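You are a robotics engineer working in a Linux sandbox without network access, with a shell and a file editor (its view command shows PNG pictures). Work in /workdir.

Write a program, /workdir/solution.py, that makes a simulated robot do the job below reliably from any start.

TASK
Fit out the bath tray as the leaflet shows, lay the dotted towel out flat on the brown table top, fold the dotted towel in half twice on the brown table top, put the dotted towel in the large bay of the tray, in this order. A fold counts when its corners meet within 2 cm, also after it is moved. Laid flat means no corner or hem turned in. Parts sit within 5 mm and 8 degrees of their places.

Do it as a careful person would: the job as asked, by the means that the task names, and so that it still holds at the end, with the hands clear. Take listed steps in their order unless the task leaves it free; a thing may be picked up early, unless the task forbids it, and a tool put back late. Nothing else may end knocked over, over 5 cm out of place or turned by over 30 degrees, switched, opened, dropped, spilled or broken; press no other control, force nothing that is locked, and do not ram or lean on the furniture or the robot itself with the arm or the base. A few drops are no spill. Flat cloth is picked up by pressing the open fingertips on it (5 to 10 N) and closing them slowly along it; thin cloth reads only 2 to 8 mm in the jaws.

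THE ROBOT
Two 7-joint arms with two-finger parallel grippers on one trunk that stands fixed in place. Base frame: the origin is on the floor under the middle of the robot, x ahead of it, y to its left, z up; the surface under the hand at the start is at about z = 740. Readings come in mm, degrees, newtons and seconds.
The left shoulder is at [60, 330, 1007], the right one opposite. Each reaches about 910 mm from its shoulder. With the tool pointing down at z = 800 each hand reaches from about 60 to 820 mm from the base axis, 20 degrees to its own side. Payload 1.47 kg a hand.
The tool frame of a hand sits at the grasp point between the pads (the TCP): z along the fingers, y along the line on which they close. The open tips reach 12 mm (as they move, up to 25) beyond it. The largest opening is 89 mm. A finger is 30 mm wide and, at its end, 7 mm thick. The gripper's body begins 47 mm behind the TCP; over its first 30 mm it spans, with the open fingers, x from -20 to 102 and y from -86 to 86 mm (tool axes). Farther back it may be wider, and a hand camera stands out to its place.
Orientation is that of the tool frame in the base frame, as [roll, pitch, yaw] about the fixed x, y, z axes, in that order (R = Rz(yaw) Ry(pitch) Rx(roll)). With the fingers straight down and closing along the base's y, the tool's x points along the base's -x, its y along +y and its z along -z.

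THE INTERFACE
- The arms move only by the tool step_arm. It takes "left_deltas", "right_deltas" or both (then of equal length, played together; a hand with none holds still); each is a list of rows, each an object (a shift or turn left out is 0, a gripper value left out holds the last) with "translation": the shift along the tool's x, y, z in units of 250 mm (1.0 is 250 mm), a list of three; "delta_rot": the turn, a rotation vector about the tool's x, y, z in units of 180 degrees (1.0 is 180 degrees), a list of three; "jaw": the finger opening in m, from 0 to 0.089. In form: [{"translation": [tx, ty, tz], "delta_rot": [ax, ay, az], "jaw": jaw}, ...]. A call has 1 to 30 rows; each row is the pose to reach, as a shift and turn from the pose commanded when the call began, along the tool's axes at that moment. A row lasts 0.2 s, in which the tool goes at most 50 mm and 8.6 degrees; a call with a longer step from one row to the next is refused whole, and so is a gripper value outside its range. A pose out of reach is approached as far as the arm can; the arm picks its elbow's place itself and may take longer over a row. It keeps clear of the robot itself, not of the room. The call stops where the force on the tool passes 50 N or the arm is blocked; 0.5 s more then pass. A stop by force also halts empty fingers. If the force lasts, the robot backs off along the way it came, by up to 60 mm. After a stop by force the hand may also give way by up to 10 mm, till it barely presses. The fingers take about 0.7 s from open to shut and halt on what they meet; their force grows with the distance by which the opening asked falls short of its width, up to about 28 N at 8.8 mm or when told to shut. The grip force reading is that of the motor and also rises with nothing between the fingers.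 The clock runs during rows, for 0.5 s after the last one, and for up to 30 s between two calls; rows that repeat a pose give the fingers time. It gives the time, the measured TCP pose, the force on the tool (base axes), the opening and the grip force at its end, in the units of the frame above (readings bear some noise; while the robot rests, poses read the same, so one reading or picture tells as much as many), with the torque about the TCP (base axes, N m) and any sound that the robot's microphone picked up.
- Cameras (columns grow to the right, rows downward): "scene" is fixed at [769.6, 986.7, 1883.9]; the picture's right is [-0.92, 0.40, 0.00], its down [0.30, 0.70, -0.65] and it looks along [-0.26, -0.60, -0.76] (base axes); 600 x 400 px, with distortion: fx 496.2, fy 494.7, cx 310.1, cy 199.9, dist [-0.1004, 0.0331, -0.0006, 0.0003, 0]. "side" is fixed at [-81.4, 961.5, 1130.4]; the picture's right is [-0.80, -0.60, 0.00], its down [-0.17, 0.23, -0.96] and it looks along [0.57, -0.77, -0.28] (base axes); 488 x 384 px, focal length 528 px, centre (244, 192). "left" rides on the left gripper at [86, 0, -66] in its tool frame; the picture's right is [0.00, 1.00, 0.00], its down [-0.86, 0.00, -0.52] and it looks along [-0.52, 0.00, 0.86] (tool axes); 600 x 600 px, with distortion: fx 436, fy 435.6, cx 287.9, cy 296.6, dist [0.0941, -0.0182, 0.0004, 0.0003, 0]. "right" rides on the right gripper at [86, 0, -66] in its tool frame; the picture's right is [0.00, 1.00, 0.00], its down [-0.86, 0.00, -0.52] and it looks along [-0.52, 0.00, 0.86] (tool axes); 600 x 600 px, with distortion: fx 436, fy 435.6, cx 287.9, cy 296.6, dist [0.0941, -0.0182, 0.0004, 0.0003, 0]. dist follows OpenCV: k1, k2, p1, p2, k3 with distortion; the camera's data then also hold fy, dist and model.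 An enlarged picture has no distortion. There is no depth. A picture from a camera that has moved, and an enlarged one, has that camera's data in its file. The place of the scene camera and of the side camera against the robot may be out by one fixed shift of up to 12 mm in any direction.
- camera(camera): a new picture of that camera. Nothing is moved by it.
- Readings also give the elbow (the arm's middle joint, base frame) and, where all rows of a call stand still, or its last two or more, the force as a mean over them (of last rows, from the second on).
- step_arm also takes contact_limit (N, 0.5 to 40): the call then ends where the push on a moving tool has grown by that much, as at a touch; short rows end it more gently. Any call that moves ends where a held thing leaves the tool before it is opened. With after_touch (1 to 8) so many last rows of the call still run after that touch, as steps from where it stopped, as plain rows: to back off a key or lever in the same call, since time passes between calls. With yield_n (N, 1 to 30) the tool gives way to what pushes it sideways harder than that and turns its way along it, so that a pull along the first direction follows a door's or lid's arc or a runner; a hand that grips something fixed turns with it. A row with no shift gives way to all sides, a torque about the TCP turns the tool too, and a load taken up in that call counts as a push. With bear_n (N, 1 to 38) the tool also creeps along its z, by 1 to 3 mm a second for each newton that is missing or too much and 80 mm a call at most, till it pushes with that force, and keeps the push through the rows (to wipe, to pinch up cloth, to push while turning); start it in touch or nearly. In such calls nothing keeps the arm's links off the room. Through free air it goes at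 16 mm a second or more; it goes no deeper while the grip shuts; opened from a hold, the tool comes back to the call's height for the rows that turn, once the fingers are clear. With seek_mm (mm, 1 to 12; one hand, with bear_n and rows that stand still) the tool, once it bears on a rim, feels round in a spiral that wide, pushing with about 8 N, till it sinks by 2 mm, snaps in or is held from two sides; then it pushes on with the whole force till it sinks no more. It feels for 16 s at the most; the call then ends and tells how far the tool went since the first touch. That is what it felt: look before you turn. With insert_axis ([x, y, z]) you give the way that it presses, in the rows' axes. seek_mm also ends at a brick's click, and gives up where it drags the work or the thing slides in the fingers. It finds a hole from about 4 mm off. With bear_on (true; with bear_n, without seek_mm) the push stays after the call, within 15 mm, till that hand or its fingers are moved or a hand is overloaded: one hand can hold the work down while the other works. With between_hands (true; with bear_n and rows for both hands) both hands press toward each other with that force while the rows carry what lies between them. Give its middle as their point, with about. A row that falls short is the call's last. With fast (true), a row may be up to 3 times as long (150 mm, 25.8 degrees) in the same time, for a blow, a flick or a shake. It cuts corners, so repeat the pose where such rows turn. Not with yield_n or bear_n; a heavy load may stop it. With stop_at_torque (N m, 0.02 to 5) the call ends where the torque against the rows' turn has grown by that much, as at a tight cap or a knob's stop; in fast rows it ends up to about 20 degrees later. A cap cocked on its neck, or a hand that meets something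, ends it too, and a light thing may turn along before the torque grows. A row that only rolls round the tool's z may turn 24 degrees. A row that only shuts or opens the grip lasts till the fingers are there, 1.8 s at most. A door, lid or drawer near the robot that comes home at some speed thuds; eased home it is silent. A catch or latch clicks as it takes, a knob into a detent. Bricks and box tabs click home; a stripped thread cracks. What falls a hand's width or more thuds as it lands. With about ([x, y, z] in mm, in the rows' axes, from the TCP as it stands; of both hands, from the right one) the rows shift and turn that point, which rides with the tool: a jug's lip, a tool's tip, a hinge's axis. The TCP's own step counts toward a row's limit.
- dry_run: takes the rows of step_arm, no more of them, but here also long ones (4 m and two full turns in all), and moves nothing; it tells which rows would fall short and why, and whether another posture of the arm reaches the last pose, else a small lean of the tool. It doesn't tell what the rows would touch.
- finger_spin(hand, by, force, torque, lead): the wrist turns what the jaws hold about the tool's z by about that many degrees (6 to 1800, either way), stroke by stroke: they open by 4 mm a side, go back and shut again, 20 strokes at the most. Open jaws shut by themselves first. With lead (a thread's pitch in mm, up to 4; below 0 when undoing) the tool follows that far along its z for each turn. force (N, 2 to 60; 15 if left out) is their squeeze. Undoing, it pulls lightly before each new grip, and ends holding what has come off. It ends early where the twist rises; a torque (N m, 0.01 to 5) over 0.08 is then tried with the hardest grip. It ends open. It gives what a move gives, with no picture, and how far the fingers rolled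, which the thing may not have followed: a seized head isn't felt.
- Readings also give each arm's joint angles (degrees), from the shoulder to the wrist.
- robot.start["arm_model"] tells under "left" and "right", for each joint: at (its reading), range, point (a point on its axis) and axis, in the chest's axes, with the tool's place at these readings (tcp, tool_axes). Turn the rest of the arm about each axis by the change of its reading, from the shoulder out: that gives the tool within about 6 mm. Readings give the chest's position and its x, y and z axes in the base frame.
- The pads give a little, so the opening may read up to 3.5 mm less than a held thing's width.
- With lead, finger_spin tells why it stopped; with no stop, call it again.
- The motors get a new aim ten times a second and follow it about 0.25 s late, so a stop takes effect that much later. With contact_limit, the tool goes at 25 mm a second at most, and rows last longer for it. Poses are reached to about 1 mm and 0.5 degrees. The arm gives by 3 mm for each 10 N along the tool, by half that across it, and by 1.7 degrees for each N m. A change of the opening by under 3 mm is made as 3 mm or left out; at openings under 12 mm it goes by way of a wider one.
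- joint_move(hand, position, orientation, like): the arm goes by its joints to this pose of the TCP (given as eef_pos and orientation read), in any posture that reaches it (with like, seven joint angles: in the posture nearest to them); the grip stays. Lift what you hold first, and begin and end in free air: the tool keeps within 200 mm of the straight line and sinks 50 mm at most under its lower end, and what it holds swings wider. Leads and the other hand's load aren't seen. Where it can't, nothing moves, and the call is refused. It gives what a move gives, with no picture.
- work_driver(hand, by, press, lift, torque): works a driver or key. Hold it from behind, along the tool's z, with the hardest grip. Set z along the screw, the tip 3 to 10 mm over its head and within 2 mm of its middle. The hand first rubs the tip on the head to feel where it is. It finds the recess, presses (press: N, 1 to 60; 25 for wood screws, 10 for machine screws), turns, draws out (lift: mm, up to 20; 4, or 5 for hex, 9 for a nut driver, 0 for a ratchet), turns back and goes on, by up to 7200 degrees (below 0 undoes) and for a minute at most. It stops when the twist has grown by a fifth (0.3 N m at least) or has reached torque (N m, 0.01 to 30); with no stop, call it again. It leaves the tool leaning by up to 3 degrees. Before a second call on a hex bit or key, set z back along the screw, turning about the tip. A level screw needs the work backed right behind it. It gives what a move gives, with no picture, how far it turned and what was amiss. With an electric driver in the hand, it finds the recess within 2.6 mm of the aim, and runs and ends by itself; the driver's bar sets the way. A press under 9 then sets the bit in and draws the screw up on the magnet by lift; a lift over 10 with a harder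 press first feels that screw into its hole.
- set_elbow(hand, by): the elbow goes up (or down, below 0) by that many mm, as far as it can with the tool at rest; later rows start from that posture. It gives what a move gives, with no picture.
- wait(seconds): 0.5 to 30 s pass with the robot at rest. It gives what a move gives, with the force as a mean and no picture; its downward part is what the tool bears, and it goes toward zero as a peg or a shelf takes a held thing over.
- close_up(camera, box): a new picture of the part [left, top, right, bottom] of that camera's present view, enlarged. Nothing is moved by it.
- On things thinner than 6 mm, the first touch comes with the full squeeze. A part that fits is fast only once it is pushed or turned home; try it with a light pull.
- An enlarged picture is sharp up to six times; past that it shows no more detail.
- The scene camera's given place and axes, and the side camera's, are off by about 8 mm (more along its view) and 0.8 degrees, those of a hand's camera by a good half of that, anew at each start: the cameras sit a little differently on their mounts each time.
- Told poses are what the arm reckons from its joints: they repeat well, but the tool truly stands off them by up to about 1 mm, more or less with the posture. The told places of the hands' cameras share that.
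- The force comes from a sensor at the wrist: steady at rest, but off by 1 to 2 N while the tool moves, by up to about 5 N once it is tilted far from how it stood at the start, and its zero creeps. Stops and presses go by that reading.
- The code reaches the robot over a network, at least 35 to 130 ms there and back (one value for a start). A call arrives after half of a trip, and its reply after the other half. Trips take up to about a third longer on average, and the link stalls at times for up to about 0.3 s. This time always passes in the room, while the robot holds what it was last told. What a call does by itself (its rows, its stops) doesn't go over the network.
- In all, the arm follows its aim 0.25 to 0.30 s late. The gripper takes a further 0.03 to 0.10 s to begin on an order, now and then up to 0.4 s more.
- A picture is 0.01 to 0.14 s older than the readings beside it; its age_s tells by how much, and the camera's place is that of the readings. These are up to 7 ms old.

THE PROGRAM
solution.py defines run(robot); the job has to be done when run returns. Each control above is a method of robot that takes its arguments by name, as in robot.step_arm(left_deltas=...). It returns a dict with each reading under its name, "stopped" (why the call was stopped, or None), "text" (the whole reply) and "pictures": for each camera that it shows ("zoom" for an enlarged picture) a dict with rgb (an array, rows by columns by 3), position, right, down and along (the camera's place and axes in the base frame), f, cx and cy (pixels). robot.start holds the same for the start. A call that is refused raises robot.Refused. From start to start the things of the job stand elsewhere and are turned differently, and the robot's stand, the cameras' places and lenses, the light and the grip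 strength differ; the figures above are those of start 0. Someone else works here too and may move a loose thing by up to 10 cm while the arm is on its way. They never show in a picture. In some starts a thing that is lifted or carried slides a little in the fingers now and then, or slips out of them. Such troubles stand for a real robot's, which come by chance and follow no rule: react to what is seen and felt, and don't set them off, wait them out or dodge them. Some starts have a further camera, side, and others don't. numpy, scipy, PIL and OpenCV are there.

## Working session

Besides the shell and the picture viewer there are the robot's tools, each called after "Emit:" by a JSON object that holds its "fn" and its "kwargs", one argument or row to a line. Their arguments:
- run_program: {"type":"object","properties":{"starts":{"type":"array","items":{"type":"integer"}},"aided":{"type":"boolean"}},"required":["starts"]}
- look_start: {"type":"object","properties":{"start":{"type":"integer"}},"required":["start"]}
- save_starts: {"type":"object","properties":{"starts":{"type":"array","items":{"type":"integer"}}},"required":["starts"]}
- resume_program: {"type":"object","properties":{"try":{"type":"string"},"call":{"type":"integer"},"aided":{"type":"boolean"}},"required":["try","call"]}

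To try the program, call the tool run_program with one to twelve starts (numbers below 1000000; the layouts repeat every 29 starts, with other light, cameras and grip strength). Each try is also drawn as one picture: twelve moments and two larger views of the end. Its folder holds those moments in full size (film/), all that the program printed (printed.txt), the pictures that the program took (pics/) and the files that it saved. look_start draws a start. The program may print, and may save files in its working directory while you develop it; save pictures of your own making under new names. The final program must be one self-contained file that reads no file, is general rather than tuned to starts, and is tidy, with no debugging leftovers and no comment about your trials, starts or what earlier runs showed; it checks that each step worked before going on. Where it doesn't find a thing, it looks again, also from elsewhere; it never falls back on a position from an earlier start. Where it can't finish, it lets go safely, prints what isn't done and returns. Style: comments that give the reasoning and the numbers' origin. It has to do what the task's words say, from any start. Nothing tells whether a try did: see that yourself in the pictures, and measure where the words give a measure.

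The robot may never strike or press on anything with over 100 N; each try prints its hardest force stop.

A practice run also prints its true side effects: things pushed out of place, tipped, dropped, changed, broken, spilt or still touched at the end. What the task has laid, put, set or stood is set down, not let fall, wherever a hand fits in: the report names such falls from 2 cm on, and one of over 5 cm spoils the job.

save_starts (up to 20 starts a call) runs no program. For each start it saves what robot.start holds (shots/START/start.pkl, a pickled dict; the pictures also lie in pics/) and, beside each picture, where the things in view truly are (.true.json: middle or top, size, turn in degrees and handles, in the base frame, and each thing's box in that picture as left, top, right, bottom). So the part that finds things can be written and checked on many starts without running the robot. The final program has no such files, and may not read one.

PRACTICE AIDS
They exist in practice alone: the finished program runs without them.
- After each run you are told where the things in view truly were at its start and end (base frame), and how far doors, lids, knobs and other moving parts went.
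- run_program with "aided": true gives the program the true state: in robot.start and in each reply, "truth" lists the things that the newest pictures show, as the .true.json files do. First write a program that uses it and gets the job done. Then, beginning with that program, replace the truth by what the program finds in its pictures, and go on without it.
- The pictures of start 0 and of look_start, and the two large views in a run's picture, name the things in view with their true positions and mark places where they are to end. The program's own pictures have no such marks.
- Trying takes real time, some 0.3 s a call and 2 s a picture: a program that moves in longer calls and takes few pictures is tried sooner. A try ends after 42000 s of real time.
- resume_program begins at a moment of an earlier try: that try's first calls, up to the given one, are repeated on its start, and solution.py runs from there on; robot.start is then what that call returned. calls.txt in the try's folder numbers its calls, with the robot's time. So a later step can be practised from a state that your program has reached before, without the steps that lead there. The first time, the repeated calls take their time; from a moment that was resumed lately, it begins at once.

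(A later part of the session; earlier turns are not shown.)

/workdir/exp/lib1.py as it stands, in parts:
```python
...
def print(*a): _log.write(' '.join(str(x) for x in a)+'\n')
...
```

```bash
cd /workdir; cat exp/e2.py; cat exp/e3.py; cat tools/sheet.py tools/brief.py; cat /tmp/r.py; ls runs
```

```text
def grab_corner(g,h,i,toward,mode,also=()):
    for k in range(3):
        c=corners(g)[i][:2]; d=unit(toward-c)
        inset=(35 if mode=='across' else 24)+8*k
        p=c+d*inset
        hd=choose(g,h,p,ang(d)+(0 if mode=='across' else 90),[(q,(a-ang(d)+180)%360-180) for q,a in also])
        if pinch(g,{h:(p,hd,need_lean(h,p))},w=40 if mode=='across' else 48): return hd-ang(d)
        release(g,[h])
    raise Exception('no grip')
def near(hd,cur): return hd+360*np.round((cur-hd)/360)
def stretch(g,x,y,z,offs,lo,hi,inward=0):
    hd={h:valid(h,[x,y+SG[h]*200],offs[h]-SG[h]*(90+inward))[0] for h in SG}
    print('stretch headings',hd,{h:g.pose(h)[3] for h in SG})
    hd={h:near(hd[h],g.pose(h)[3]) for h in SG}
    hd={h:bearing(h,[x,y+SG[h]*200])+SG[h]*np.clip(SG[h]*(hd[h]-bearing(h,[x,y+SG[h]*200])),10,350) for h in SG}
    g.move(**{h:[x,y+SG[h]*lo/2,z,hd[h],0,0] for h in SG},step=40)
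    g.show('lifted','left','right')
    g.move(**{h:[x,y+SG[h]*hi/2,z] for h in SG},step=10,opts=dict(contact_limit=4))
    g.show('stretched','left','right')
    return g.pos('left')[1]-g.pos('right')[1]
@wrap
def run(g):
    mode='across' if START%2 else 'along'
    T=np.array(g.thing('table')['top']); edge=T[0]-345; y0=T[1]+110
    clear(g); g.show('cleared')
    g.move(left=[400,500,1050],step=48)
    look(g,'right',g.thing('towel')['centre'])
    offs={}
    xl=max(edge+150,400)
    offs['right']=grab_corner(g,'right',3,np.array(g.thing('towel')['centre'][:2]),mode,[([xl,y0-230],90)])
    hd=near(offs['right']+90,g.pose('right')[3])
    g.move(right=[g.pos('right')+[0,0,150],[xl,y0+110,1235,hd,12,12]],step=45); g.show('hung','right'); g.call('camera',camera='scene')
    g.move(right=[[xl,y0-10,1080,hd,0,0],[xl,y0-200,960]],step=35); g.show('trailed','right')
    look(g,'left',[xl,y0+150],z=1000)
    offs['left']=grab_corner(g,'left',1,g.pos('right')[:2],mode,[([xl,y0+230],-90)])
    xs=max(edge-20,250)
    d=stretch(g,xs+60,y0,1060,offs,380,500); g.call('camera',camera='scene');g.call('camera',camera='side')
    d-=8
    g.move(**{h:[[xs,y0+SG[h]*d/2,1010],[xs+110,y0+SG[h]*d/2,870],[edge+290,y0+SG[h]*d/2,800]] for h in SG},step=35)
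    g.show('laid diag','left','right')
    release(g,['left'])
    look(g,'left',[edge+150,y0+100],z=1060)
    c=corners(g)
    offs['left']=grab_corner(g,'left',0,c[0][:2]+unit((c[1]-c[0])[:2])+unit((c[3]-c[0])[:2]),mode,[([xl,y0+200],-135)])
    d=stretch(g,xs+60,y0,1110,offs,290,420,45); g.call('camera',camera='scene');g.call('camera',camera='side')
    d-=8
    g.move(**{h:[[xs-30,y0+SG[h]*d/2,1050],[xs+60,y0+SG[h]*d/2,880],[edge+230,y0+SG[h]*d/2,790],[edge+285,y0+SG[h]*d/2,770]] for h in SG},step=35)
    g.show('laid','left','right'); g.call('camera',camera='left'); g.call('camera',camera='right')
    release(g,['left','right'])
    g.move(right=[400,-300,1000],step=48)
    look(g,'left',[edge+150,y0],z=1130)
import pickle
def cam_pose(cam,hd,lean):
    R=orient(hd,lean); return [*(np.array(cam)-R@np.array([86,0,-66])),hd,*lean]
@wrap
def run(g):
    shots=[]
    def snap(h,tag,box=None):
        r=g.call('close_up',camera=h,box=box) if box else g.call('camera',camera=h)
        p=r['pictures']['zoom' if box else h]; shots.append(dict(tag=tag,hand=h,pic=p,truth=r.get('truth'),pos=g.pos(h),rot=g.rot(h),w=g.width(h))); g.show(tag,h)
        pickle.dump(shots,open('shots.pkl','wb'))
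    things={t['name']:t for t in g.truth}
    g.move(**{h:[*g.pos(h)[:2],1100] for h in SG},step=48)
    for h in SG:
        q=cam_pose([520,SG[h]*330,1220],SG[h]*180,(20,0))
        g.call('joint_move',hand=h,position=[float(v) for v in q[:3]],orientation=[float(v) for v in Rot.from_matrix(orient(q[3],q[4:])).as_euler('xyz',degrees=True)],like=[0,-20,0,90,0,70,0])
        snap(h,'survey')
    g.move(left=cam_pose([740,420,1200],180,(26,0)),right=cam_pose([720,-200,1200],-180,(32,0)),step=48)
    for h in SG: snap(h,'survey')
    g.move(left=cam_pose([700,160,1200],180,(26,0)),right=cam_pose([620,-420,1150],-180,(22,0)),step=48)
    for h in SG: snap(h,'survey')
    T=np.array(things['cypress bath tray']['centre'])
    for hd,dx,dy in ((-180,40,105),(-180,-70,105),(-90,0,90),(-15,20,90)):
        g.move(right=[T[0]+dx,T[1]+dy,900,hd,0,0],step=48); snap('right','tray')
        if START==26:
            snap('right','trayz',[200,0,500,300]);snap('right','trayz',[150,200,450,500])
    g.move(right=[350,-400,1050,-90],step=48)
    for n,t in things.items():
        if not any(k in n for k in ('bottle','soap')): continue
        c=t['centre']; hd=choose(g,'left',c,t['yaw']+90)
        if 'small' in n: hd=g.pose('left')[3]
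        if c[0]>T[0]+80: hd=bearing('left',c)+(50 if g.pose('left')[3]<180 else 310)
        g.move(left=[[min(g.pos('left')[0],T[0]+60),g.pos('left')[1],920],[min(c[0],T[0]+60),c[1],920,hd,0,0],[c[0],c[1],880,hd,*need_lean('left',c)]],step=48); snap('left',n)
        if START==26:
            snap('left',n+' z',[140,120,440,420])
            for a in (0,90):
                hh=choose(g,'left',c,t['yaw']+a); f=np.array([np.cos(np.radians(hh)),np.sin(np.radians(hh))])
                if f[0]<-0.3: hh=valid('left',c,hh+180)[0]; f=-f
                g.move(left=[[c[0],c[1],920,hh,0,0],[*(np.array(c[:2])-f*130),890,hh,*(f*22)]],step=48); snap('left',n+' side',[170,170,410,410])
                g.move(left=[c[0],c[1],920,hh,0,0],step=48)
#!/usr/bin/env python3
"""sheet.py out cols cellw files..."""
import sys,os
from PIL import Image,ImageDraw
out,cols,w=sys.argv[1],int(sys.argv[2]),int(sys.argv[3]); fs=sys.argv[4:]
ims=[Image.open(f).convert('RGB') for f in fs]
h=max(int(i.height*w/i.width) for i in ims)
S=Image.new('RGB',(cols*w,h*((len(ims)+cols-1)//cols)))
for k,(i,f) in enumerate(zip(ims,fs)):
    i=i.resize((w,int(i.height*w/i.width)),Image.LANCZOS); d=ImageDraw.Draw(i)
    p=f.split('/'); t=(p[1]+' ' if p[0]=='runs' else '')+os.path.basename(f)[:-4]
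    d.rectangle([0,0,6*len(t)+4,12],fill=(0,0,0)); d.text((2,0),t,fill=(255,255,0))
    S.paste(i,(k%cols*w,k//cols*h))
S.save(out)
#!/usr/bin/env python3
import sys,re
for f in sys.argv[1:]:
    print('#',f); out=''
    for l in open(f):
        if l.startswith('['): out+='\n'+l.strip()
        elif re.match(r'\s+(left|right) \[',l):
            m=re.match(r'\s+(\w)\w+ (\[.*?\]) F (\[.*?\]) w (\S+) g (\S+)',l)
            out+=f' | {m[1]} {[round(v) for v in eval(m[2])[:4]]} F{[round(v) for v in eval(m[3])]} w{m[4]} g{round(float(m[5]))}'.replace(', ',',')
        elif 'stopped' in l: out+='\n  '+l.strip()[9:110]
        elif 'towel' in l or 'headings' in l: pass
        else: out+='\n'+l.rstrip()[:150]
    print('\n'.join(x for x in out.split('\n') if x and 'touch' not in x[:14] and 'look' not in x[:12]))
import json,numpy as np,cv2,sys,pickle
from PIL import Image
def project(p,X):
    c=(X-np.array(p['position']))@np.array([p['right'],p['down'],p['along']]).T
    x,y=c[...,0]/c[...,2],c[...,1]/c[...,2]; k=p.get('dist',[0]*5); r=x*x+y*y; d=1+k[0]*r+k[1]*r*r
    return np.stack([p['f']*(x*d+2*k[2]*x*y+k[3]*(r+2*x*x))+p['cx'],p.get('fy',p['f'])*(y*d+k[2]*(r+2*y*y)+2*k[3]*x*y)+p['cy']],-1)
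S=pickle.load(open('runs/006_start26/shots.pkl','rb'))
from scipy.signal import find_peaks
def prof(i,c,yaw,z,axis,rng,band,tag):
    p=S[i]['pic']; a=np.radians(yaw); ex=np.array([np.cos(a),np.sin(a),0]); ey=np.array([-np.sin(a),np.cos(a),0])
    if axis: ex,ey=ey,ex
    t=np.arange(*rng,.1); b=np.linspace(*band,15)
    X=np.array([*c,z])+t[:,None,None]*ex+b[None,:,None]*ey
    uv=project(p,X).astype(np.float32)-.5
    v=np.log(8+cv2.remap(p['rgb'].astype(np.float32),uv[...,0],uv[...,1],cv2.INTER_CUBIC,borderMode=cv2.BORDER_REPLICATE).mean(1).clip(0))
    g=np.linalg.norm(v[6:]-v[:-6],axis=1); k,_=find_peaks(g,prominence=.07)
    print(tag,[(round(float(t[j+3]),1),round(float(g[j]*np.sign((v[j+6]-v[j]).sum())),2)) for j in k])
for i in (6,12,15):
    prof(i,(475,-350),0,782,0,(-145,145),(95,120),f'tray x {i}')
    prof(i,(475,-350),0,782,1,(60,155),(20,70),f'tray y {i}')
prof(18,(401,242),-117,790,1,(-90,90),(-1,1),'stand long')
prof(19,(401,242),-117,790,0,(-40,40),(-1,1),'stand short')
prof(35,(450,474),-14,790,1,(-55,55),(-9,9),'dish long')
prof(35,(450,474),-14,790,0,(-40,40),(-9,9),'dish short')
prof(39,(536,279),129,766,1,(-45,45),(-12,-10),'soap long')
prof(39,(536,279),129,766,0,(-30,30),(-25,-15),'soap short')
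prof(31,(619,313),0,830,0,(-30,30),(-1,1),'cap')
ims=[S[i]['pic']['rgb'] for i in (10,14)]
fs=['runs/006_start26/pics/000_side.png']
side=np.array(Image.open(fs[0]).convert('RGB').crop((120,0,320,200)).resize((600,600),Image.LANCZOS))
Image.fromarray(np.hstack(ims+[side])).save('/tmp/v/a.png')
003_start0
004_start18
004_start26
004_start3
005_start1
005_start15
005_start18
005_start2
005_start20
005_start25
005_start26
005_start3
006_start10
006_start14
006_start17
006_start2
006_start20
006_start21
006_start23
006_start24
006_start26
006_start4
006_start7
006_start9
```

```bash
cd /workdir; mkdir -p /tmp/v; python3 - <<'E'
import pickle,numpy as np
from PIL import Image
S=pickle.load(open('runs/006_start26/shots.pkl','rb'))
for i,s in enumerate(S): print(i,s['tag'],s['hand'],np.round(s['pos']).tolist(),end=' | ')
print()
for t in S[0]['truth']: print({k:v for k,v in t.items()})
ims=[S[i]['pic']['rgb'] for i in (0,1,2,4,6,18)]
Image.fromarray(np.vstack([np.hstack(ims[:3]),np.hstack(ims[3:])])).save('/tmp/v/a.png')
E
cat /tmp/tab.py; python3 /tmp/tab.py
```

```text
0 survey left [462.0, 330.0, 1129.0] | 1 survey right [461.0, -330.0, 1128.0] | 2 survey left [690.0, 418.0, 1105.0] | 3 survey right [681.0, -200.0, 1099.0] | 4 survey left [652.0, 163.0, 1101.0] | 5 survey right [567.0, -418.0, 1056.0] | 6 tray right [514.0, -247.0, 899.0] | 7 trayz right [514.0, -247.0, 899.0] | 8 trayz right [514.0, -247.0, 899.0] | 9 tray right [404.0, -244.0, 900.0] | 10 trayz right [404.0, -244.0, 900.0] | 11 trayz right [404.0, -244.0, 900.0] | 12 tray right [476.0, -260.0, 900.0] | 13 trayz right [476.0, -260.0, 900.0] | 14 trayz right [476.0, -260.0, 900.0] | 15 tray right [495.0, -260.0, 900.0] | 16 trayz right [495.0, -260.0, 900.0] | 17 trayz right [495.0, -260.0, 900.0] | 18 bottle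 stand left [401.0, 241.0, 880.0] | 19 bottle stand z left [401.0, 241.0, 880.0] | 20 bottle stand side left [342.0, 127.0, 890.0] | 21 bottle stand side left [294.0, 297.0, 893.0] | 22 small shampoo bottle left [460.0, 375.0, 881.0] | 23 small shampoo bottle z left [460.0, 375.0, 881.0] | 24 small shampoo bottle side left [337.0, 412.0, 890.0] | 25 small shampoo bottle side left [498.0, 498.0, 890.0] | 26 small conditioner bottle left [631.0, 419.0, 881.0] | 27 small conditioner bottle z left [631.0, 419.0, 881.0] | 28 small conditioner bottle side left [517.0, 479.0, 889.0] | 29 small conditioner bottle side left [570.0, 304.0, 891.0] | 30 small body wash bottle left [619.0, 314.0, 881.0] | 31 small body wash bottle z left [619.0, 314.0, 881.0] | 32 small body wash bottle side left [574.0, 434.0, 889.0] | 33 small body wash bottle side left [496.0, 269.0, 892.0] | 34 blue soap dish left [450.0, 474.0, 880.0] | 35 blue soap dish z left [450.0, 474.0, 880.0] | 36 blue soap dish side left [324.0, 505.0, 889.0] | 37 blue soap dish side left [482.0, 599.0, 891.0] | 38 yuzu soap left [535.0, 280.0, 879.0] | 39 yuzu soap z left [535.0, 280.0, 879.0] | 40 yuzu soap side left [453.0, 380.0, 890.0] | 41 yuzu soap side left [435.0, 197.0, 890.0] | 
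{'name': 'bottle stand', 'centre': [401.0, 242.0, 765.0], 'size': [52.0, 149.0, 50.0], 'yaw': -117.0, 'tilt': 0, 'foot_top_z': [740.0, 790.0]}
{'name': 'small shampoo bottle', 'centre': [460.0, 375.0, 785.0], 'size': [32.0, 32.0, 90.0], 'yaw': 163.0, 'tilt': 0, 'foot_top_z': [740.0, 830.0]}
{'name': 'small conditioner bottle', 'centre': [631.0, 419.0, 785.0], 'size': [32.0, 32.0, 90.0], 'yaw': 152.0, 'tilt': 0, 'foot_top_z': [740.0, 830.0]}
{'name': 'small body wash bottle', 'centre': [619.0, 313.0, 785.0], 'size': [32.0, 32.0, 90.0], 'yaw': 110.0, 'tilt': 0, 'foot_top_z': [740.0, 830.0]}
{'name': 'blue soap dish', 'centre': [450.0, 474.0, 765.0], 'size': [52.0, 87.0, 50.0], 'yaw': -14.0, 'tilt': 0, 'foot_top_z': [740.0, 790.0]}
{'name': 'yuzu soap', 'centre': [536.0, 279.0, 753.0], 'size': [38.0, 63.0, 26.0], 'yaw': 129.0, 'tilt': 0, 'foot_top_z': [740.0, 766.0]}
{'name': 'dotted towel', 'centre': [477.0, 4.0, 762.0], 'corners': [[329.0, -61.0, 746.0], [372.0, -87.0, 747.0], [602.0, -14.0, 752.0], [516.0, 80.0, 744.0]], 'top_z': 799.0, 'own_corners': [[489.0, 9.0, 741.0], [602.0, -14.0, 752.0], [402.0, -54.0, 767.0], [342.0, -68.0, 741.0]], 'lies_open': 0.21}
{'name': 'brown table top', 'top': [640.0, -50.0, 740.0], 'size': [1290.0, 690.0], 'yaw': -90.0}
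{'name': 'large bay of the tray', 'top': [475.0, -380.0, 746.0], 'size': [208.0, 243.0], 'yaw': -90.0}
{'name': 'cypress bath tray', 'centre': [475.0, -350.0, 761.0], 'size': [286.0, 261.0, 42.0], 'yaw': -90.0, 'tilt': 0, 'foot_top_z': [740.0, 782.0]}
{'name': 'leaflet', 'centre': [804.0, -154.0, 873.0], 'size': [420.0, 193.0, 265.0], 'yaw': -72.0, 'tilt': 0, 'foot_top_z': [740.0, 1005.0]}
import json,glob,pickle,os
for s in sorted(int(d) for d in os.listdir('shots')):
    th={}
    for f in glob.glob(f'shots/{s}/pics/*.true.json'):
        for t in json.load(open(f))['things']: th[t['name']]=t
    st=pickle.load(open(f'shots/{s}/start.pkl','rb'))
    print('==',s,list(st['pictures']),st['left_eef_pos'],st['right_eef_pos'],st['chest position'],st['pictures']['scene']['position'], st['pictures']['scene']['rgb'].shape, st['pictures']['left']['rgb'].shape, st['pictures']['left']['f'])
    for n in sorted(th):
        t=th[n]
        print('   ',n,t.get('centre',t.get('top')),t.get('size'),t.get('yaw'),t.get('own_corners',''),t.get('lies_open',''),t.get('top_z',''))
== 0 ['scene', 'right', 'left', 'side'] [460.2, 270.8, 1031.4] [533.5, -45.8, 1041.2] [0.2, 0.1, 1007.1] [ 769.6  986.7 1883.9] (400, 600, 3) (600, 600, 3) 436.0
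    blue soap dish [529.0, 281.0, 765.0] [52.0, 87.0, 50.0] 45.0   
    bottle stand [387.0, 312.0, 765.0] [52.0, 149.0, 50.0] 120.0   
    brown table top [640.0, 50.0, 740.0] [1290.0, 690.0] -90.0   
    cypress bath tray [475.0, -250.0, 761.0] [286.0, 261.0, 42.0] -90.0   
    dotted towel [505.0, 148.0, 762.0] None None [[503.0, 128.0, 741.0], [618.0, 114.0, 748.0], [429.0, 98.0, 772.0], [340.0, 139.0, 741.0]] 0.22 807.0
    large bay of the tray [475.0, -280.0, 746.0] [208.0, 243.0] -90.0   
    leaflet [765.0, -68.0, 873.0] [420.0, 193.0, 265.0] -94.0   
    small body wash bottle [437.0, 496.0, 785.0] [32.0, 32.0, 90.0] 69.0   
    small conditioner bottle [422.0, 605.0, 785.0] [32.0, 32.0, 90.0] 71.0   
    small shampoo bottle [572.0, 503.0, 785.0] [32.0, 32.0, 90.0] -98.0   
    yuzu soap [503.0, 422.0, 753.0] [38.0, 63.0, 26.0] 2.0   
== 1 ['scene', 'right', 'left', 'side'] [442.0, 299.4, 1034.9] [440.9, -140.9, 1056.5] [0.2, 0.1, 1006.9] [ 788.1 -536.3 1625.6] (400, 600, 3) (600, 600, 3) 436.0
    blue soap dish [559.0, 431.0, 765.0] [52.0, 87.0, 50.0] 43.0   
    bottle stand [475.0, 253.0, 765.0] [52.0, 149.0, 50.0] -164.0   
    brown table top [690.0, 0.0, 740.0] [1290.0, 690.0] -90.0   
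    cypress bath tray [525.0, -300.0, 761.0] [286.0, 261.0, 42.0] -90.0   
    dotted towel [545.0, 60.0, 765.0] None None [[557.0, 73.0, 741.0], [678.0, 45.0, 750.0], [455.0, 60.0, 768.0], [382.0, 30.0, 742.0]] 0.22 805.0
    large bay of the tray [525.0, -330.0, 746.0] [208.0, 243.0] -90.0   
    small body wash bottle [469.0, 502.0, 785.0] [32.0, 32.0, 90.0] 176.0   
    small conditioner bottle [738.0, 443.0, 785.0] [32.0, 32.0, 90.0] 142.0   
    small shampoo bottle [657.0, 261.0, 785.0] [32.0, 32.0, 90.0] -13.0   
    yuzu soap [603.0, 196.0, 753.0] [38.0, 63.0, 26.0] -68.0   
== 2 ['scene', 'right', 'left', 'side'] [466.3, 329.4, 1011.1] [458.8, -60.8, 1024.8] [-0.1, -0.2, 1007.1] [ 724.8  789.8 1466.7] (400, 600, 3) (600, 600, 3) 436.0
    blue soap dish [708.0, 456.0, 765.0] [52.0, 87.0, 50.0] -17.0   
    bottle stand [430.0, 383.0, 765.0] [52.0, 149.0, 50.0] 119.0   
    brown table top [540.0, 50.0, 740.0] [1290.0, 690.0] -90.0   
    cypress bath tray [375.0, -250.0, 761.0] [286.0, 261.0, 42.0] -90.0   
    dotted towel [379.0, 52.0, 763.0] None None [[408.0, 62.0, 741.0], [503.0, 31.0, 752.0], [308.0, -28.0, 781.0], [230.0, 4.0, 741.0]] 0.23 798.0
    large bay of the tray [375.0, -280.0, 746.0] [208.0, 243.0] -90.0   
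    leaflet [717.0, 99.0, 873.0] [420.0, 193.0, 265.0] -87.0   
    small body wash bottle [322.0, 480.0, 785.0] [32.0, 32.0, 90.0] 105.0   
    small conditioner bottle [472.0, 263.0, 785.0] [32.0, 32.0, 90.0] 93.0   
    small shampoo bottle [240.0, 450.0, 785.0] [32.0, 32.0, 90.0] 43.0   
    yuzu soap [423.0, 525.0, 753.0] [38.0, 63.0, 26.0] -126.0   
== 3 ['scene', 'right', 'left', 'side'] [423.8, 186.9, 1039.6] [416.3, -201.4, 1092.4] [-0.2, -0.1, 1007.0] [ 188.5  788.6 1386.6] (400, 600, 3) (600, 600, 3) 436.0
    blue soap dish [579.0, 184.0, 765.0] [52.0, 87.0, 50.0] 110.0   
    bottle stand [371.0, 367.0, 765.0] [52.0, 149.0, 50.0] 0.0   
    brown table top [690.0, -50.0, 740.0] [1290.0, 690.0] -90.0   
    cypress bath tray [525.0, -350.0, 761.0] [286.0, 261.0, 42.0] -90.0   
    dotted towel [523.0, -21.0, 762.0] None None [[533.0, -8.0, 741.0], [640.0, -30.0, 746.0], [456.0, -50.0, 767.0], [397.0, -94.0, 741.0]] 0.21 801.0
    large bay of the tray [525.0, -380.0, 746.0] [208.0, 243.0] -90.0   
    small body wash bottle [439.0, 326.0, 785.0] [32.0, 32.0, 90.0] 166.0   
    small conditioner bottle [598.0, 370.0, 785.0] [32.0, 32.0, 90.0] 101.0   
    small shampoo bottle [577.0, 270.0, 785.0] [32.0, 32.0, 90.0] 5.0   
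    yuzu soap [670.0, 406.0, 753.0] [38.0, 63.0, 26.0] 116.0   
== 4 ['scene', 'right', 'left', 'side'] [529.2, 200.0, 988.3] [486.0, -280.4, 1018.6] [0.0, 0.2, 1007.1] [ 842.4 -545.3 1690.5] (400, 600, 3) (600, 600, 3) 436.0
    blue soap dish [656.0, 152.0, 765.0] [52.0, 87.0, 50.0] 83.0   
    bottle stand [465.0, 158.0, 765.0] [52.0, 149.0, 50.0] 16.0   
    brown table top [740.0, -100.0, 740.0] [1290.0, 690.0] -90.0   
    cypress bath tray [575.0, -400.0, 761.0] [286.0, 261.0, 42.0] -90.0   
    dotted towel [608.0, -66.0, 762.0] None None [[630.0, -52.0, 741.0], [735.0, -116.0, 747.0], [554.0, -17.0, 769.0], [448.0, -56.0, 741.0]] 0.2 809.0
    large bay of the tray [575.0, -430.0, 746.0] [208.0, 243.0] -90.0   
    small body wash bottle [483.0, 293.0, 785.0] [32.0, 32.0, 90.0] -110.0   
    small conditioner bottle [546.0, 96.0, 785.0] [32.0, 32.0, 90.0] -80.0   
    small shampoo bottle [661.0, 404.0, 785.0] [32.0, 32.0, 90.0] -16.0   
    yuzu soap [650.0, 247.0, 753.0] [38.0, 63.0, 26.0] 53.0   
== 5 ['scene', 'right', 'left', 'side'] [460.8, 654.4, 1089.7] [418.5, -197.3, 1082.6] [-0.1, -0.2, 1007.2] [-801.5 1639.1 2013.2] (400, 600, 3) (600, 600, 3) 436.0
    blue soap dish [787.0, 185.0, 765.0] [52.0, 87.0, 50.0] 159.0   
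    bottle stand [411.0, 204.0, 765.0] [52.0, 149.0, 50.0] 11.0   
    brown table top [690.0, -100.0, 740.0] [1290.0, 690.0] -90.0   
    cypress bath tray [525.0, -400.0, 761.0] [286.0, 261.0, 42.0] -90.0   
    dotted towel [601.0, -38.0, 762.0] None None [[603.0, -34.0, 741.0], [717.0, -81.0, 748.0], [509.0, -25.0, 756.0], [437.0, -36.0, 741.0]] 0.21 802.0
    large bay of the tray [525.0, -430.0, 746.0] [208.0, 243.0] -90.0   
    small body wash bottle [470.0, 394.0, 785.0] [32.0, 32.0, 90.0] -3.0   
    small conditioner bottle [750.0, 292.0, 785.0] [32.0, 32.0, 90.0] -127.0   
    small shampoo bottle [676.0, 238.0, 785.0] [32.0, 32.0, 90.0] 55.0   
    yuzu soap [544.0, 242.0, 753.0] [38.0, 63.0, 26.0] -62.0   
== 6 ['scene', 'right', 'left', 'side'] [493.3, 610.5, 1004.5] [413.7, -308.3, 1046.0] [-0.1, 0.1, 1007.1] [ 807.6  609.3 1755.8] (400, 600, 3) (600, 600, 3) 436.0
    blue soap dish [586.0, 311.0, 765.0] [52.0, 87.0, 50.0] -67.0   
    bottle stand [536.0, 101.0, 765.0] [52.0, 149.0, 50.0] -159.0   
    brown table top [690.0, -150.0, 740.0] [1290.0, 690.0] -90.0   
    cypress bath tray [525.0, -450.0, 761.0] [286.0, 261.0, 42.0] -90.0   
    dotted towel [554.0, -69.0, 762.0] None None [[581.0, -65.0, 741.0], [678.0, -70.0, 751.0], [495.0, -84.0, 766.0], [406.0, -128.0, 742.0]] 0.22 808.0
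    folded blue t-shirt [525.0, 930.0, 750.0] [189.0, 229.0, 21.0] -91.0   
    large bay of the tray [525.0, -480.0, 746.0] [208.0, 243.0] -90.0   
    small body wash bottle [432.0, 275.0, 785.0] [32.0, 32.0, 90.0] 84.0   
    small conditioner bottle [629.0, 18.0, 785.0] [32.0, 32.0, 90.0] 41.0   
    small shampoo bottle [421.0, 362.0, 785.0] [32.0, 32.0, 90.0] 38.0   
    yuzu soap [787.0, 86.0, 753.0] [38.0, 63.0, 26.0] 163.0   
== 7 ['scene', 'right', 'left', 'side'] [430.7, 170.4, 1077.0] [575.1, -279.7, 983.1] [0.0, 0.0, 1007.0] [ 155.5 -695.3 2008.4] (400, 600, 3) (600, 600, 3) 436.0
    blue soap dish [531.0, 209.0, 765.0] [52.0, 87.0, 50.0] 86.0   
    bottle stand [767.0, 445.0, 765.0] [52.0, 149.0, 50.0] 135.0   
    brown table top [740.0, -100.0, 740.0] [1290.0, 690.0] -90.0   
    cypress bath tray [575.0, -400.0, 761.0] [286.0, 261.0, 42.0] -90.0   
    dotted towel [579.0, 29.0, 760.0] None None [[593.0, 45.0, 741.0], [706.0, -8.0, 757.0], [492.0, 23.0, 751.0], [407.0, 63.0, 743.0]] 0.24 796.0
    large bay of the tray [575.0, -430.0, 746.0] [208.0, 243.0] -90.0   
    leaflet [899.0, -186.0, 873.0] [420.0, 193.0, 265.0] -85.0   
    small body wash bottle [724.0, 132.0, 785.0] [32.0, 32.0, 90.0] 148.0   
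    small conditioner bottle [629.0, 133.0, 785.0] [32.0, 32.0, 90.0] 141.0   
    small shampoo bottle [623.0, 425.0, 785.0] [32.0, 32.0, 90.0] -60.0   
    yuzu soap [486.0, 416.0, 753.0] [38.0, 63.0, 26.0] 162.0   
== 8 ['scene', 'right', 'left', 'side'] [329.0, 627.6, 1036.9] [442.9, -133.8, 1028.2] [0.1, -0.1, 1007.1] [ 422.9  883.2 1553. ] (400, 600, 3) (600, 600, 3) 436.0
    blue soap dish [714.0, 187.0, 765.0] [52.0, 87.0, 50.0] 42.0   
    bottle stand [500.0, 284.0, 765.0] [52.0, 149.0, 50.0] 146.0   
    brown table top [740.0, 0.0, 740.0] [1290.0, 690.0] -90.0   
    cypress bath tray [575.0, -300.0, 761.0] [286.0, 261.0, 42.0] -90.0   
    dotted towel [611.0, 74.0, 760.0] None None [[627.0, 71.0, 741.0], [716.0, 4.0, 750.0], [524.0, 58.0, 756.0], [457.0, 75.0, 741.0]] 0.23 803.0
    large bay of the tray [575.0, -330.0, 746.0] [208.0, 243.0] -90.0   
    small body wash bottle [487.0, 169.0, 785.0] [32.0, 32.0, 90.0] 22.0   
    small conditioner bottle [461.0, 438.0, 785.0] [32.0, 32.0, 90.0] 30.0   
    small shampoo bottle [674.0, 411.0, 785.0] [32.0, 32.0, 90.0] 40.0   
    yuzu soap [811.0, 355.0, 753.0] [38.0, 63.0, 26.0] 67.0   
== 9 ['scene', 'right', 'left', 'side'] [312.4, 640.8, 1074.5] [448.2, -115.5, 993.0] [-0.0, 0.1, 1006.9] [ 351.7  967.8 1453.7] (400, 600, 3) (600, 600, 3) 436.0
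    blue soap dish [733.0, 496.0, 765.0] [52.0, 87.0, 50.0] 137.0   
    bottle stand [690.0, 336.0, 765.0] [52.0, 149.0, 50.0] -25.0   
    brown table top [740.0, 0.0, 740.0] [1290.0, 690.0] -90.0   
    cypress bath tray [575.0, -300.0, 761.0] [286.0, 261.0, 42.0] -90.0   
    dotted towel [604.0, 110.0, 760.0] None None [[617.0, 116.0, 741.0], [714.0, 52.0, 746.0], [512.0, 114.0, 765.0], [446.0, 110.0, 741.0]] 0.22 798.0
    large bay of the tray [575.0, -330.0, 746.0] [208.0, 243.0] -90.0   
    leaflet [836.0, -131.0, 873.0] [420.0, 193.0, 265.0] -95.0   
    small body wash bottle [469.0, 172.0, 785.0] [32.0, 32.0, 90.0] 85.0   
    small conditioner bottle [474.0, 430.0, 785.0] [32.0, 32.0, 90.0] 16.0   
    small shampoo bottle [536.0, 220.0, 785.0] [32.0, 32.0, 90.0] 102.0   
    yuzu soap [599.0, 505.0, 753.0] [38.0, 63.0, 26.0] 58.0   
== 10 ['scene', 'right', 'left', 'side'] [459.9, 656.1, 1024.0] [422.0, -189.8, 1061.2] [0.1, -0.2, 1006.9] [ -17.5  837.  1440.4] (400, 600, 3) (600, 600, 3) 436.0
    blue soap dish [747.0, 184.0, 765.0] [52.0, 87.0, 50.0] -18.0   
    bottle stand [406.0, 431.0, 765.0] [52.0, 149.0, 50.0] 99.0   
    brown table top [590.0, -100.0, 740.0] [1290.0, 690.0] -90.0   
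    cypress bath tray [425.0, -400.0, 761.0] [286.0, 261.0, 42.0] -90.0   
    dotted towel [429.0, -46.0, 762.0] None None [[433.0, -50.0, 741.0], [547.0, -91.0, 749.0], [334.0, -64.0, 766.0], [267.0, -65.0, 741.0]] 0.23 803.0
    folded blue t-shirt [425.0, 980.0, 750.0] [189.0, 229.0, 21.0] -91.0   
    large bay of the tray [425.0, -430.0, 746.0] [208.0, 243.0] -90.0   
    leaflet [713.0, -130.0, 873.0] [420.0, 193.0, 265.0] -87.0   
< truncated lines 147-240 >
...ll shampoo bottle [423.0, 465.0, 785.0] [32.0, 32.0, 90.0] 150.0   
    yuzu soap [728.0, 462.0, 753.0] [38.0, 63.0, 26.0] -159.0   
== 19 ['scene', 'right', 'left', 'side'] [446.6, 672.0, 1032.5] [419.0, -197.6, 1090.0] [0.0, -0.3, 1006.8] [ 690.2  964.2 1491. ] (400, 600, 3) (600, 600, 3) 436.0
    blue soap dish [697.0, 240.0, 765.0] [52.0, 87.0, 50.0] -165.0   
    bottle stand [560.0, 264.0, 765.0] [52.0, 149.0, 50.0] 62.0   
    brown table top [740.0, -100.0, 740.0] [1290.0, 690.0] -90.0   
    cypress bath tray [575.0, -400.0, 761.0] [286.0, 261.0, 42.0] -90.0   
    dotted towel [615.0, 30.0, 760.0] None None [[628.0, 36.0, 741.0], [725.0, -12.0, 747.0], [557.0, 1.0, 755.0], [442.0, 10.0, 742.0]] 0.24 803.0
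    folded blue t-shirt [575.0, 980.0, 750.0] [189.0, 229.0, 21.0] -91.0   
    large bay of the tray [575.0, -430.0, 746.0] [208.0, 243.0] -90.0   
    small body wash bottle [446.0, 312.0, 785.0] [32.0, 32.0, 90.0] 171.0   
    small conditioner bottle [756.0, 428.0, 785.0] [32.0, 32.0, 90.0] -168.0   
    small shampoo bottle [463.0, 110.0, 785.0] [32.0, 32.0, 90.0] -75.0   
    yuzu soap [610.0, 385.0, 753.0] [38.0, 63.0, 26.0] -116.0   
== 20 ['scene', 'right', 'left', 'side'] [335.8, 621.2, 1090.3] [481.2, -124.5, 1000.4] [-0.1, -0.2, 1007.0] [ 216.2  619.7 1741.3] (400, 600, 3) (600, 600, 3) 436.0
    blue soap dish [754.0, 434.0, 765.0] [52.0, 87.0, 50.0] 131.0   
    bottle stand [467.0, 221.0, 765.0] [52.0, 149.0, 50.0] -10.0   
    brown table top [690.0, -50.0, 740.0] [1290.0, 690.0] -90.0   
    cypress bath tray [525.0, -350.0, 761.0] [286.0, 261.0, 42.0] -90.0   
    dotted towel [548.0, 5.0, 761.0] None None [[566.0, 15.0, 741.0], [676.0, -17.0, 753.0], [457.0, -33.0, 743.0], [377.0, 7.0, 741.0]] 0.23 802.0
    large bay of the tray [525.0, -380.0, 746.0] [208.0, 243.0] -90.0   
    leaflet [868.0, -141.0, 873.0] [420.0, 193.0, 265.0] -98.0   
    small body wash bottle [636.0, 386.0, 785.0] [32.0, 32.0, 90.0] 4.0   
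    small conditioner bottle [565.0, 451.0, 785.0] [32.0, 32.0, 90.0] -113.0   
    small shampoo bottle [549.0, 373.0, 785.0] [32.0, 32.0, 90.0] 178.0   
    yuzu soap [716.0, 191.0, 753.0] [38.0, 63.0, 26.0] 26.0   
== 21 ['scene', 'right', 'left', 'side'] [443.7, 132.6, 996.1] [408.7, -216.6, 1091.3] [-0.0, -0.0, 1007.0] [ 365.3  780.  1439.8] (400, 600, 3) (600, 600, 3) 436.0
    blue soap dish [790.0, 138.0, 765.0] [52.0, 87.0, 50.0] 160.0   
    bottle stand [484.0, 80.0, 765.0] [52.0, 149.0, 50.0] -175.0   
    brown table top [740.0, -150.0, 740.0] [1290.0, 690.0] -90.0   
    cypress bath tray [575.0, -450.0, 761.0] [286.0, 261.0, 42.0] -90.0   
    dotted towel [593.0, -70.0, 760.0] None None [[623.0, -70.0, 741.0], [693.0, -141.0, 749.0], [520.0, -51.0, 752.0], [427.0, -26.0, 741.0]] 0.25 808.0
    large bay of the tray [575.0, -480.0, 746.0] [208.0, 243.0] -90.0   
    small body wash bottle [463.0, 275.0, 785.0] [32.0, 32.0, 90.0] -165.0   
    small conditioner bottle [593.0, 334.0, 785.0] [32.0, 32.0, 90.0] 106.0   
    small shampoo bottle [597.0, 446.0, 785.0] [32.0, 32.0, 90.0] 161.0   
    yuzu soap [623.0, 179.0, 753.0] [38.0, 63.0, 26.0] 59.0   
== 22 ['scene', 'right', 'left', 'side'] [388.9, 558.4, 1064.8] [461.7, -340.8, 989.3] [-0.1, 0.1, 1007.0] [ 710.4  852.2 1484.2] (400, 600, 3) (600, 600, 3) 436.0
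    blue soap dish [497.0, 82.0, 765.0] [52.0, 87.0, 50.0] 50.0   
    bottle stand [528.0, 181.0, 765.0] [52.0, 149.0, 50.0] -92.0   
    brown table top [740.0, -150.0, 740.0] [1290.0, 690.0] -90.0   
    cypress bath tray [575.0, -450.0, 761.0] [286.0, 261.0, 42.0] -90.0   
    dotted towel [613.0, -132.0, 763.0] None None [[629.0, -132.0, 741.0], [741.0, -152.0, 752.0], [527.0, -165.0, 761.0], [445.0, -146.0, 742.0]] 0.22 801.0
    large bay of the tray [575.0, -480.0, 746.0] [208.0, 243.0] -90.0   
    small body wash bottle [537.0, 283.0, 785.0] [32.0, 32.0, 90.0] -93.0   
    small conditioner bottle [804.0, 296.0, 785.0] [32.0, 32.0, 90.0] -24.0   
    small shampoo bottle [689.0, 30.0, 785.0] [32.0, 32.0, 90.0] 103.0   
    yuzu soap [689.0, 264.0, 753.0] [38.0, 63.0, 26.0] 99.0   
== 23 ['scene', 'right', 'left', 'side'] [430.2, 171.3, 1061.7] [425.2, -262.9, 1069.9] [0.1, 0.0, 1007.0] [ 368.   498.5 1660.1] (400, 600, 3) (600, 600, 3) 436.0
    blue soap dish [616.0, 273.0, 765.0] [52.0, 87.0, 50.0] 98.0   
    bottle stand [558.0, 143.0, 765.0] [52.0, 149.0, 50.0] -45.0   
    brown table top [740.0, -100.0, 740.0] [1290.0, 690.0] -90.0   
    cypress bath tray [575.0, -400.0, 761.0] [286.0, 261.0, 42.0] -90.0   
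    dotted towel [634.0, 9.0, 763.0] None None [[656.0, -3.0, 741.0], [748.0, 1.0, 755.0], [556.0, 43.0, 767.0], [495.0, 33.0, 741.0]] 0.18 813.0
    large bay of the tray [575.0, -430.0, 746.0] [208.0, 243.0] -90.0   
    small body wash bottle [731.0, 47.0, 785.0] [32.0, 32.0, 90.0] -162.0   
    small conditioner bottle [709.0, 282.0, 785.0] [32.0, 32.0, 90.0] -16.0   
    small shampoo bottle [504.0, 333.0, 785.0] [32.0, 32.0, 90.0] -161.0   
    yuzu soap [689.0, 382.0, 753.0] [38.0, 63.0, 26.0] 11.0   
== 24 ['scene', 'right', 'left', 'side'] [314.3, 639.6, 1092.2] [371.5, -122.7, 1087.0] [0.1, -0.1, 1006.8] [ 714.  1011.4 1434.5] (400, 600, 3) (600, 600, 3) 436.0
    blue soap dish [818.0, 467.0, 765.0] [52.0, 87.0, 50.0] 9.0   
    bottle stand [533.0, 400.0, 765.0] [52.0, 149.0, 50.0] 122.0   
    brown table top [740.0, 0.0, 740.0] [1290.0, 690.0] -90.0   
    cypress bath tray [575.0, -300.0, 761.0] [286.0, 261.0, 42.0] -90.0   
    dotted towel [575.0, 48.0, 759.0] None None [[601.0, 49.0, 741.0], [673.0, -35.0, 752.0], [469.0, 57.0, 748.0], [416.0, 105.0, 741.0]] 0.25 797.0
    large bay of the tray [575.0, -330.0, 746.0] [208.0, 243.0] -90.0   
    small body wash bottle [695.0, 509.0, 785.0] [32.0, 32.0, 90.0] 144.0   
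    small conditioner bottle [663.0, 379.0, 785.0] [32.0, 32.0, 90.0] -130.0   
    small shampoo bottle [861.0, 359.0, 785.0] [32.0, 32.0, 90.0] -18.0   
    yuzu soap [636.0, 228.0, 753.0] [38.0, 63.0, 26.0] 20.0   
== 25 ['scene', 'right', 'left', 'side'] [432.0, 166.0, 1035.4] [427.1, -177.3, 1025.2] [-0.0, -0.0, 1007.0] [ 414.1  757.9 1520.5] (400, 600, 3) (600, 600, 3) 436.0
    blue soap dish [506.0, 409.0, 765.0] [52.0, 87.0, 50.0] 161.0   
    bottle stand [565.0, 186.0, 765.0] [52.0, 149.0, 50.0] -165.0   
    brown table top [690.0, -50.0, 740.0] [1290.0, 690.0] -90.0   
    cypress bath tray [525.0, -350.0, 761.0] [286.0, 261.0, 42.0] -90.0   
    dotted towel [595.0, 8.0, 761.0] None None [[604.0, 8.0, 741.0], [708.0, -49.0, 759.0], [502.0, -15.0, 742.0], [432.0, 18.0, 741.0]] 0.23 797.0
    large bay of the tray [525.0, -380.0, 746.0] [208.0, 243.0] -90.0   
    small body wash bottle [632.0, 432.0, 785.0] [32.0, 32.0, 90.0] -107.0   
    small conditioner bottle [685.0, 293.0, 785.0] [32.0, 32.0, 90.0] -62.0   
    small shampoo bottle [419.0, 207.0, 785.0] [32.0, 32.0, 90.0] -142.0   
    yuzu soap [414.0, 436.0, 753.0] [38.0, 63.0, 26.0] 176.0   
== 26 ['scene', 'right', 'left', 'side'] [439.5, 276.9, 1056.2] [448.1, -116.2, 1002.7] [-0.1, -0.1, 1007.0] [ -16.2   -5.2 1478.2] (400, 600, 3) (600, 600, 3) 436.0
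    blue soap dish [450.0, 474.0, 765.0] [52.0, 87.0, 50.0] -14.0   
    bottle stand [401.0, 242.0, 765.0] [52.0, 149.0, 50.0] -117.0   
    brown table top [640.0, -50.0, 740.0] [1290.0, 690.0] -90.0   
    cypress bath tray [475.0, -350.0, 761.0] [286.0, 261.0, 42.0] -90.0   
    dotted towel [477.0, 4.0, 762.0] None None [[489.0, 9.0, 741.0], [602.0, -14.0, 752.0], [402.0, -54.0, 767.0], [342.0, -68.0, 741.0]] 0.21 799.0
    large bay of the tray [475.0, -380.0, 746.0] [208.0, 243.0] -90.0   
    leaflet [804.0, -154.0, 873.0] [420.0, 193.0, 265.0] -72.0   
    small body wash bottle [619.0, 313.0, 785.0] [32.0, 32.0, 90.0] 110.0   
    small conditioner bottle [631.0, 419.0, 785.0] [32.0, 32.0, 90.0] 152.0   
    small shampoo bottle [460.0, 375.0, 785.0] [32.0, 32.0, 90.0] 163.0   
    yuzu soap [536.0, 279.0, 753.0] [38.0, 63.0, 26.0] 129.0   
== 27 ['scene', 'right', 'left', 'side'] [398.4, 543.3, 1060.1] [399.8, -233.2, 1050.1] [-0.1, 0.2, 1007.0] [ 161.1  502.1 1764.7] (400, 600, 3) (600, 600, 3) 436.0
    blue soap dish [721.0, 188.0, 765.0] [52.0, 87.0, 50.0] 23.0   
    bottle stand [396.0, 211.0, 765.0] [52.0, 149.0, 50.0] 149.0   
    brown table top [640.0, -150.0, 740.0] [1290.0, 690.0] -90.0   
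    cypress bath tray [475.0, -450.0, 761.0] [286.0, 261.0, 42.0] -90.0   
    dotted towel [470.0, -108.0, 765.0] None None [[485.0, -97.0, 741.0], [575.0, -148.0, 747.0], [410.0, -86.0, 752.0], [314.0, -134.0, 741.0]] 0.2 808.0
    large bay of the tray [475.0, -480.0, 746.0] [208.0, 243.0] -90.0   
    small body wash bottle [355.0, 343.0, 785.0] [32.0, 32.0, 90.0] 34.0   
    small conditioner bottle [539.0, 45.0, 785.0] [32.0, 32.0, 90.0] -49.0   
    small shampoo bottle [505.0, 110.0, 785.0] [32.0, 32.0, 90.0] -110.0   
    yuzu soap [560.0, 251.0, 753.0] [38.0, 63.0, 26.0] -6.0   
== 28 ['scene', 'right', 'left', 'side'] [327.4, 628.1, 1041.0] [377.0, -105.7, 1070.4] [-0.0, 0.0, 1007.0] [ 304.4  704.4 1699.4] (400, 600, 3) (600, 600, 3) 436.0
    blue soap dish [665.0, 196.0, 765.0] [52.0, 87.0, 50.0] 12.0   
    bottle stand [500.0, 268.0, 765.0] [52.0, 149.0, 50.0] 134.0   
    brown table top [740.0, 0.0, 740.0] [1290.0, 690.0] -90.0   
    cypress bath tray [575.0, -300.0, 761.0] [286.0, 261.0, 42.0] -90.0   
    dotted towel [634.0, 48.0, 760.0] None None [[650.0, 40.0, 741.0], [737.0, -28.0, 748.0], [542.0, 41.0, 742.0], [475.0, 86.0, 741.0]] 0.23 800.0
    large bay of the tray [575.0, -330.0, 746.0] [208.0, 243.0] -90.0   
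    small body wash bottle [635.0, 394.0, 785.0] [32.0, 32.0, 90.0] 164.0   
    small conditioner bottle [587.0, 480.0, 785.0] [32.0, 32.0, 90.0] -46.0   
    small shampoo bottle [482.0, 470.0, 785.0] [32.0, 32.0, 90.0] -61.0   
    yuzu soap [718.0, 367.0, 753.0] [38.0, 63.0, 26.0] -165.0   
== 29 ['scene', 'right', 'left', 'side'] [481.0, 423.5, 995.0] [384.1, -73.2, 1089.8] [0.2, 0.1, 1007.0] [ 804.9 -307.5 1726.3] (400, 600, 3) (600, 600, 3) 436.0
    blue soap dish [529.0, 281.0, 765.0] [52.0, 87.0, 50.0] 45.0   
    bottle stand [387.0, 312.0, 765.0] [52.0, 149.0, 50.0] 120.0   
    brown table top [640.0, 50.0, 740.0] [1290.0, 690.0] -90.0   
    cypress bath tray [475.0, -250.0, 761.0] [286.0, 261.0, 42.0] -90.0   
    dotted towel [505.0, 148.0, 762.0] None None [[503.0, 129.0, 741.0], [618.0, 114.0, 748.0], [429.0, 98.0, 772.0], [340.0, 139.0, 741.0]] 0.22 807.0
    large bay of the tray [475.0, -280.0, 746.0] [208.0, 243.0] -90.0   
    small body wash bottle [437.0, 496.0, 785.0] [32.0, 32.0, 90.0] 69.0   
    small conditioner bottle [422.0, 605.0, 785.0] [32.0, 32.0, 90.0] 71.0   
    small shampoo bottle [572.0, 503.0, 785.0] [32.0, 32.0, 90.0] -98.0   
    yuzu soap [502.0, 423.0, 753.0] [38.0, 63.0, 26.0] 2.0   
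== 30 ['scene', 'right', 'left', 'side'] [316.0, 637.8, 1025.0] [486.0, -124.6, 993.9] [0.1, 0.1, 1007.0] [ 863.7 -575.8 1575.4] (400, 600, 3) (600, 600, 3) 436.0
    blue soap dish [559.0, 431.0, 765.0] [52.0, 87.0, 50.0] 43.0   
    bottle stand [475.0, 253.0, 765.0] [52.0, 149.0, 50.0] -164.0   
    brown table top [690.0, 0.0, 740.0] [1290.0, 690.0] -90.0   
    cypress bath tray [525.0, -300.0, 761.0] [286.0, 261.0, 42.0] -90.0   
    dotted towel [545.0, 60.0, 765.0] None None [[557.0, 73.0, 741.0], [678.0, 45.0, 750.0], [455.0, 60.0, 768.0], [382.0, 30.0, 742.0]] 0.22 805.0
    large bay of the tray [525.0, -330.0, 746.0] [208.0, 243.0] -90.0   
    leaflet [843.0, 75.0, 873.0] [420.0, 193.0, 265.0] -88.0   
    small body wash bottle [469.0, 502.0, 785.0] [32.0, 32.0, 90.0] 176.0   
    small conditioner bottle [738.0, 443.0, 785.0] [32.0, 32.0, 90.0] 142.0   
    small shampoo bottle [657.0, 261.0, 785.0] [32.0, 32.0, 90.0] -13.0   
    yuzu soap [603.0, 196.0, 753.0] [38.0, 63.0, 26.0] -68.0   
== 31 ['scene', 'right', 'left', 'side'] [440.6, 386.4, 1004.8] [448.0, -115.6, 991.0] [0.1, 0.0, 1007.0] [ 607.3  622.1 1668.6] (400, 600, 3) (600, 600, 3) 436.0
    blue soap dish [708.0, 456.0, 765.0] [52.0, 87.0, 50.0] -17.0   
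    bottle stand [430.0, 383.0, 765.0] [52.0, 149.0, 50.0] 119.0   
    brown table top [540.0, 50.0, 740.0] [1290.0, 690.0] -90.0   
    cypress bath tray [375.0, -250.0, 761.0] [286.0, 261.0, 42.0] -90.0   
    dotted towel [379.0, 52.0, 763.0] None None [[408.0, 62.0, 741.0], [503.0, 31.0, 752.0], [308.0, -28.0, 781.0], [230.0, 4.0, 741.0]] 0.23 798.0
    large bay of the tray [375.0, -280.0, 746.0] [208.0, 243.0] -90.0   
    leaflet [717.0, 99.0, 873.0] [420.0, 193.0, 265.0] -87.0   
    small body wash bottle [322.0, 480.0, 785.0] [32.0, 32.0, 90.0] 105.0   
    small conditioner bottle [472.0, 263.0, 785.0] [32.0, 32.0, 90.0] 93.0   
    small shampoo bottle [240.0, 450.0, 785.0] [32.0, 32.0, 90.0] 43.0   
    yuzu soap [423.0, 525.0, 753.0] [38.0, 63.0, 26.0] -126.0   
== 58 ['scene', 'right', 'left', 'side'] [284.2, 662.0, 1010.6] [500.3, -100.1, 998.4] [-0.0, 0.0, 1006.8] [ 715.   831.5 1590.9] (400, 600, 3) (600, 600, 3) 436.0
    blue soap dish [529.0, 281.0, 765.0] [52.0, 87.0, 50.0] 45.0   
    bottle stand [387.0, 312.0, 765.0] [52.0, 149.0, 50.0] 120.0   
    brown table top [640.0, 50.0, 740.0] [1290.0, 690.0] -90.0   
    cypress bath tray [475.0, -250.0, 761.0] [286.0, 261.0, 42.0] -90.0   
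    dotted towel [505.0, 148.0, 762.0] None None [[503.0, 129.0, 741.0], [618.0, 114.0, 748.0], [429.0, 98.0, 772.0], [340.0, 139.0, 741.0]] 0.22 807.0
    large bay of the tray [475.0, -280.0, 746.0] [208.0, 243.0] -90.0   
    leaflet [765.0, -68.0, 873.0] [420.0, 193.0, 265.0] -94.0   
    small body wash bottle [437.0, 496.0, 785.0] [32.0, 32.0, 90.0] 69.0   
    small conditioner bottle [422.0, 605.0, 785.0] [32.0, 32.0, 90.0] 71.0   
    small shampoo bottle [572.0, 503.0, 785.0] [32.0, 32.0, 90.0] -98.0   
    yuzu soap [502.0, 423.0, 753.0] [38.0, 63.0, 26.0] 2.0   
== 59 ['scene', 'right', 'left', 'side'] [419.5, 195.9, 1031.8] [454.0, -87.3, 1023.4] [0.1, -0.1, 1007.0] [ 411.3  957.4 1852.9] (400, 600, 3) (600, 600, 3) 436.0
    blue soap dish [559.0, 431.0, 765.0] [52.0, 87.0, 50.0] 43.0   
    bottle stand [475.0, 253.0, 765.0] [52.0, 149.0, 50.0] -164.0   
    brown table top [690.0, 0.0, 740.0] [1290.0, 690.0] -90.0   
    cypress bath tray [525.0, -300.0, 761.0] [286.0, 261.0, 42.0] -90.0   
    dotted towel [545.0, 60.0, 765.0] None None [[557.0, 73.0, 741.0], [678.0, 45.0, 750.0], [455.0, 60.0, 768.0], [382.0, 30.0, 742.0]] 0.22 805.0
    large bay of the tray [525.0, -330.0, 746.0] [208.0, 243.0] -90.0   
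    small body wash bottle [469.0, 502.0, 785.0] [32.0, 32.0, 90.0] 176.0   
    small conditioner bottle [738.0, 443.0, 785.0] [32.0, 32.0, 90.0] 142.0   
    small shampoo bottle [657.0, 261.0, 785.0] [32.0, 32.0, 90.0] -13.0   
    yuzu soap [603.0, 196.0, 753.0] [38.0, 63.0, 26.0] -68.0   
```

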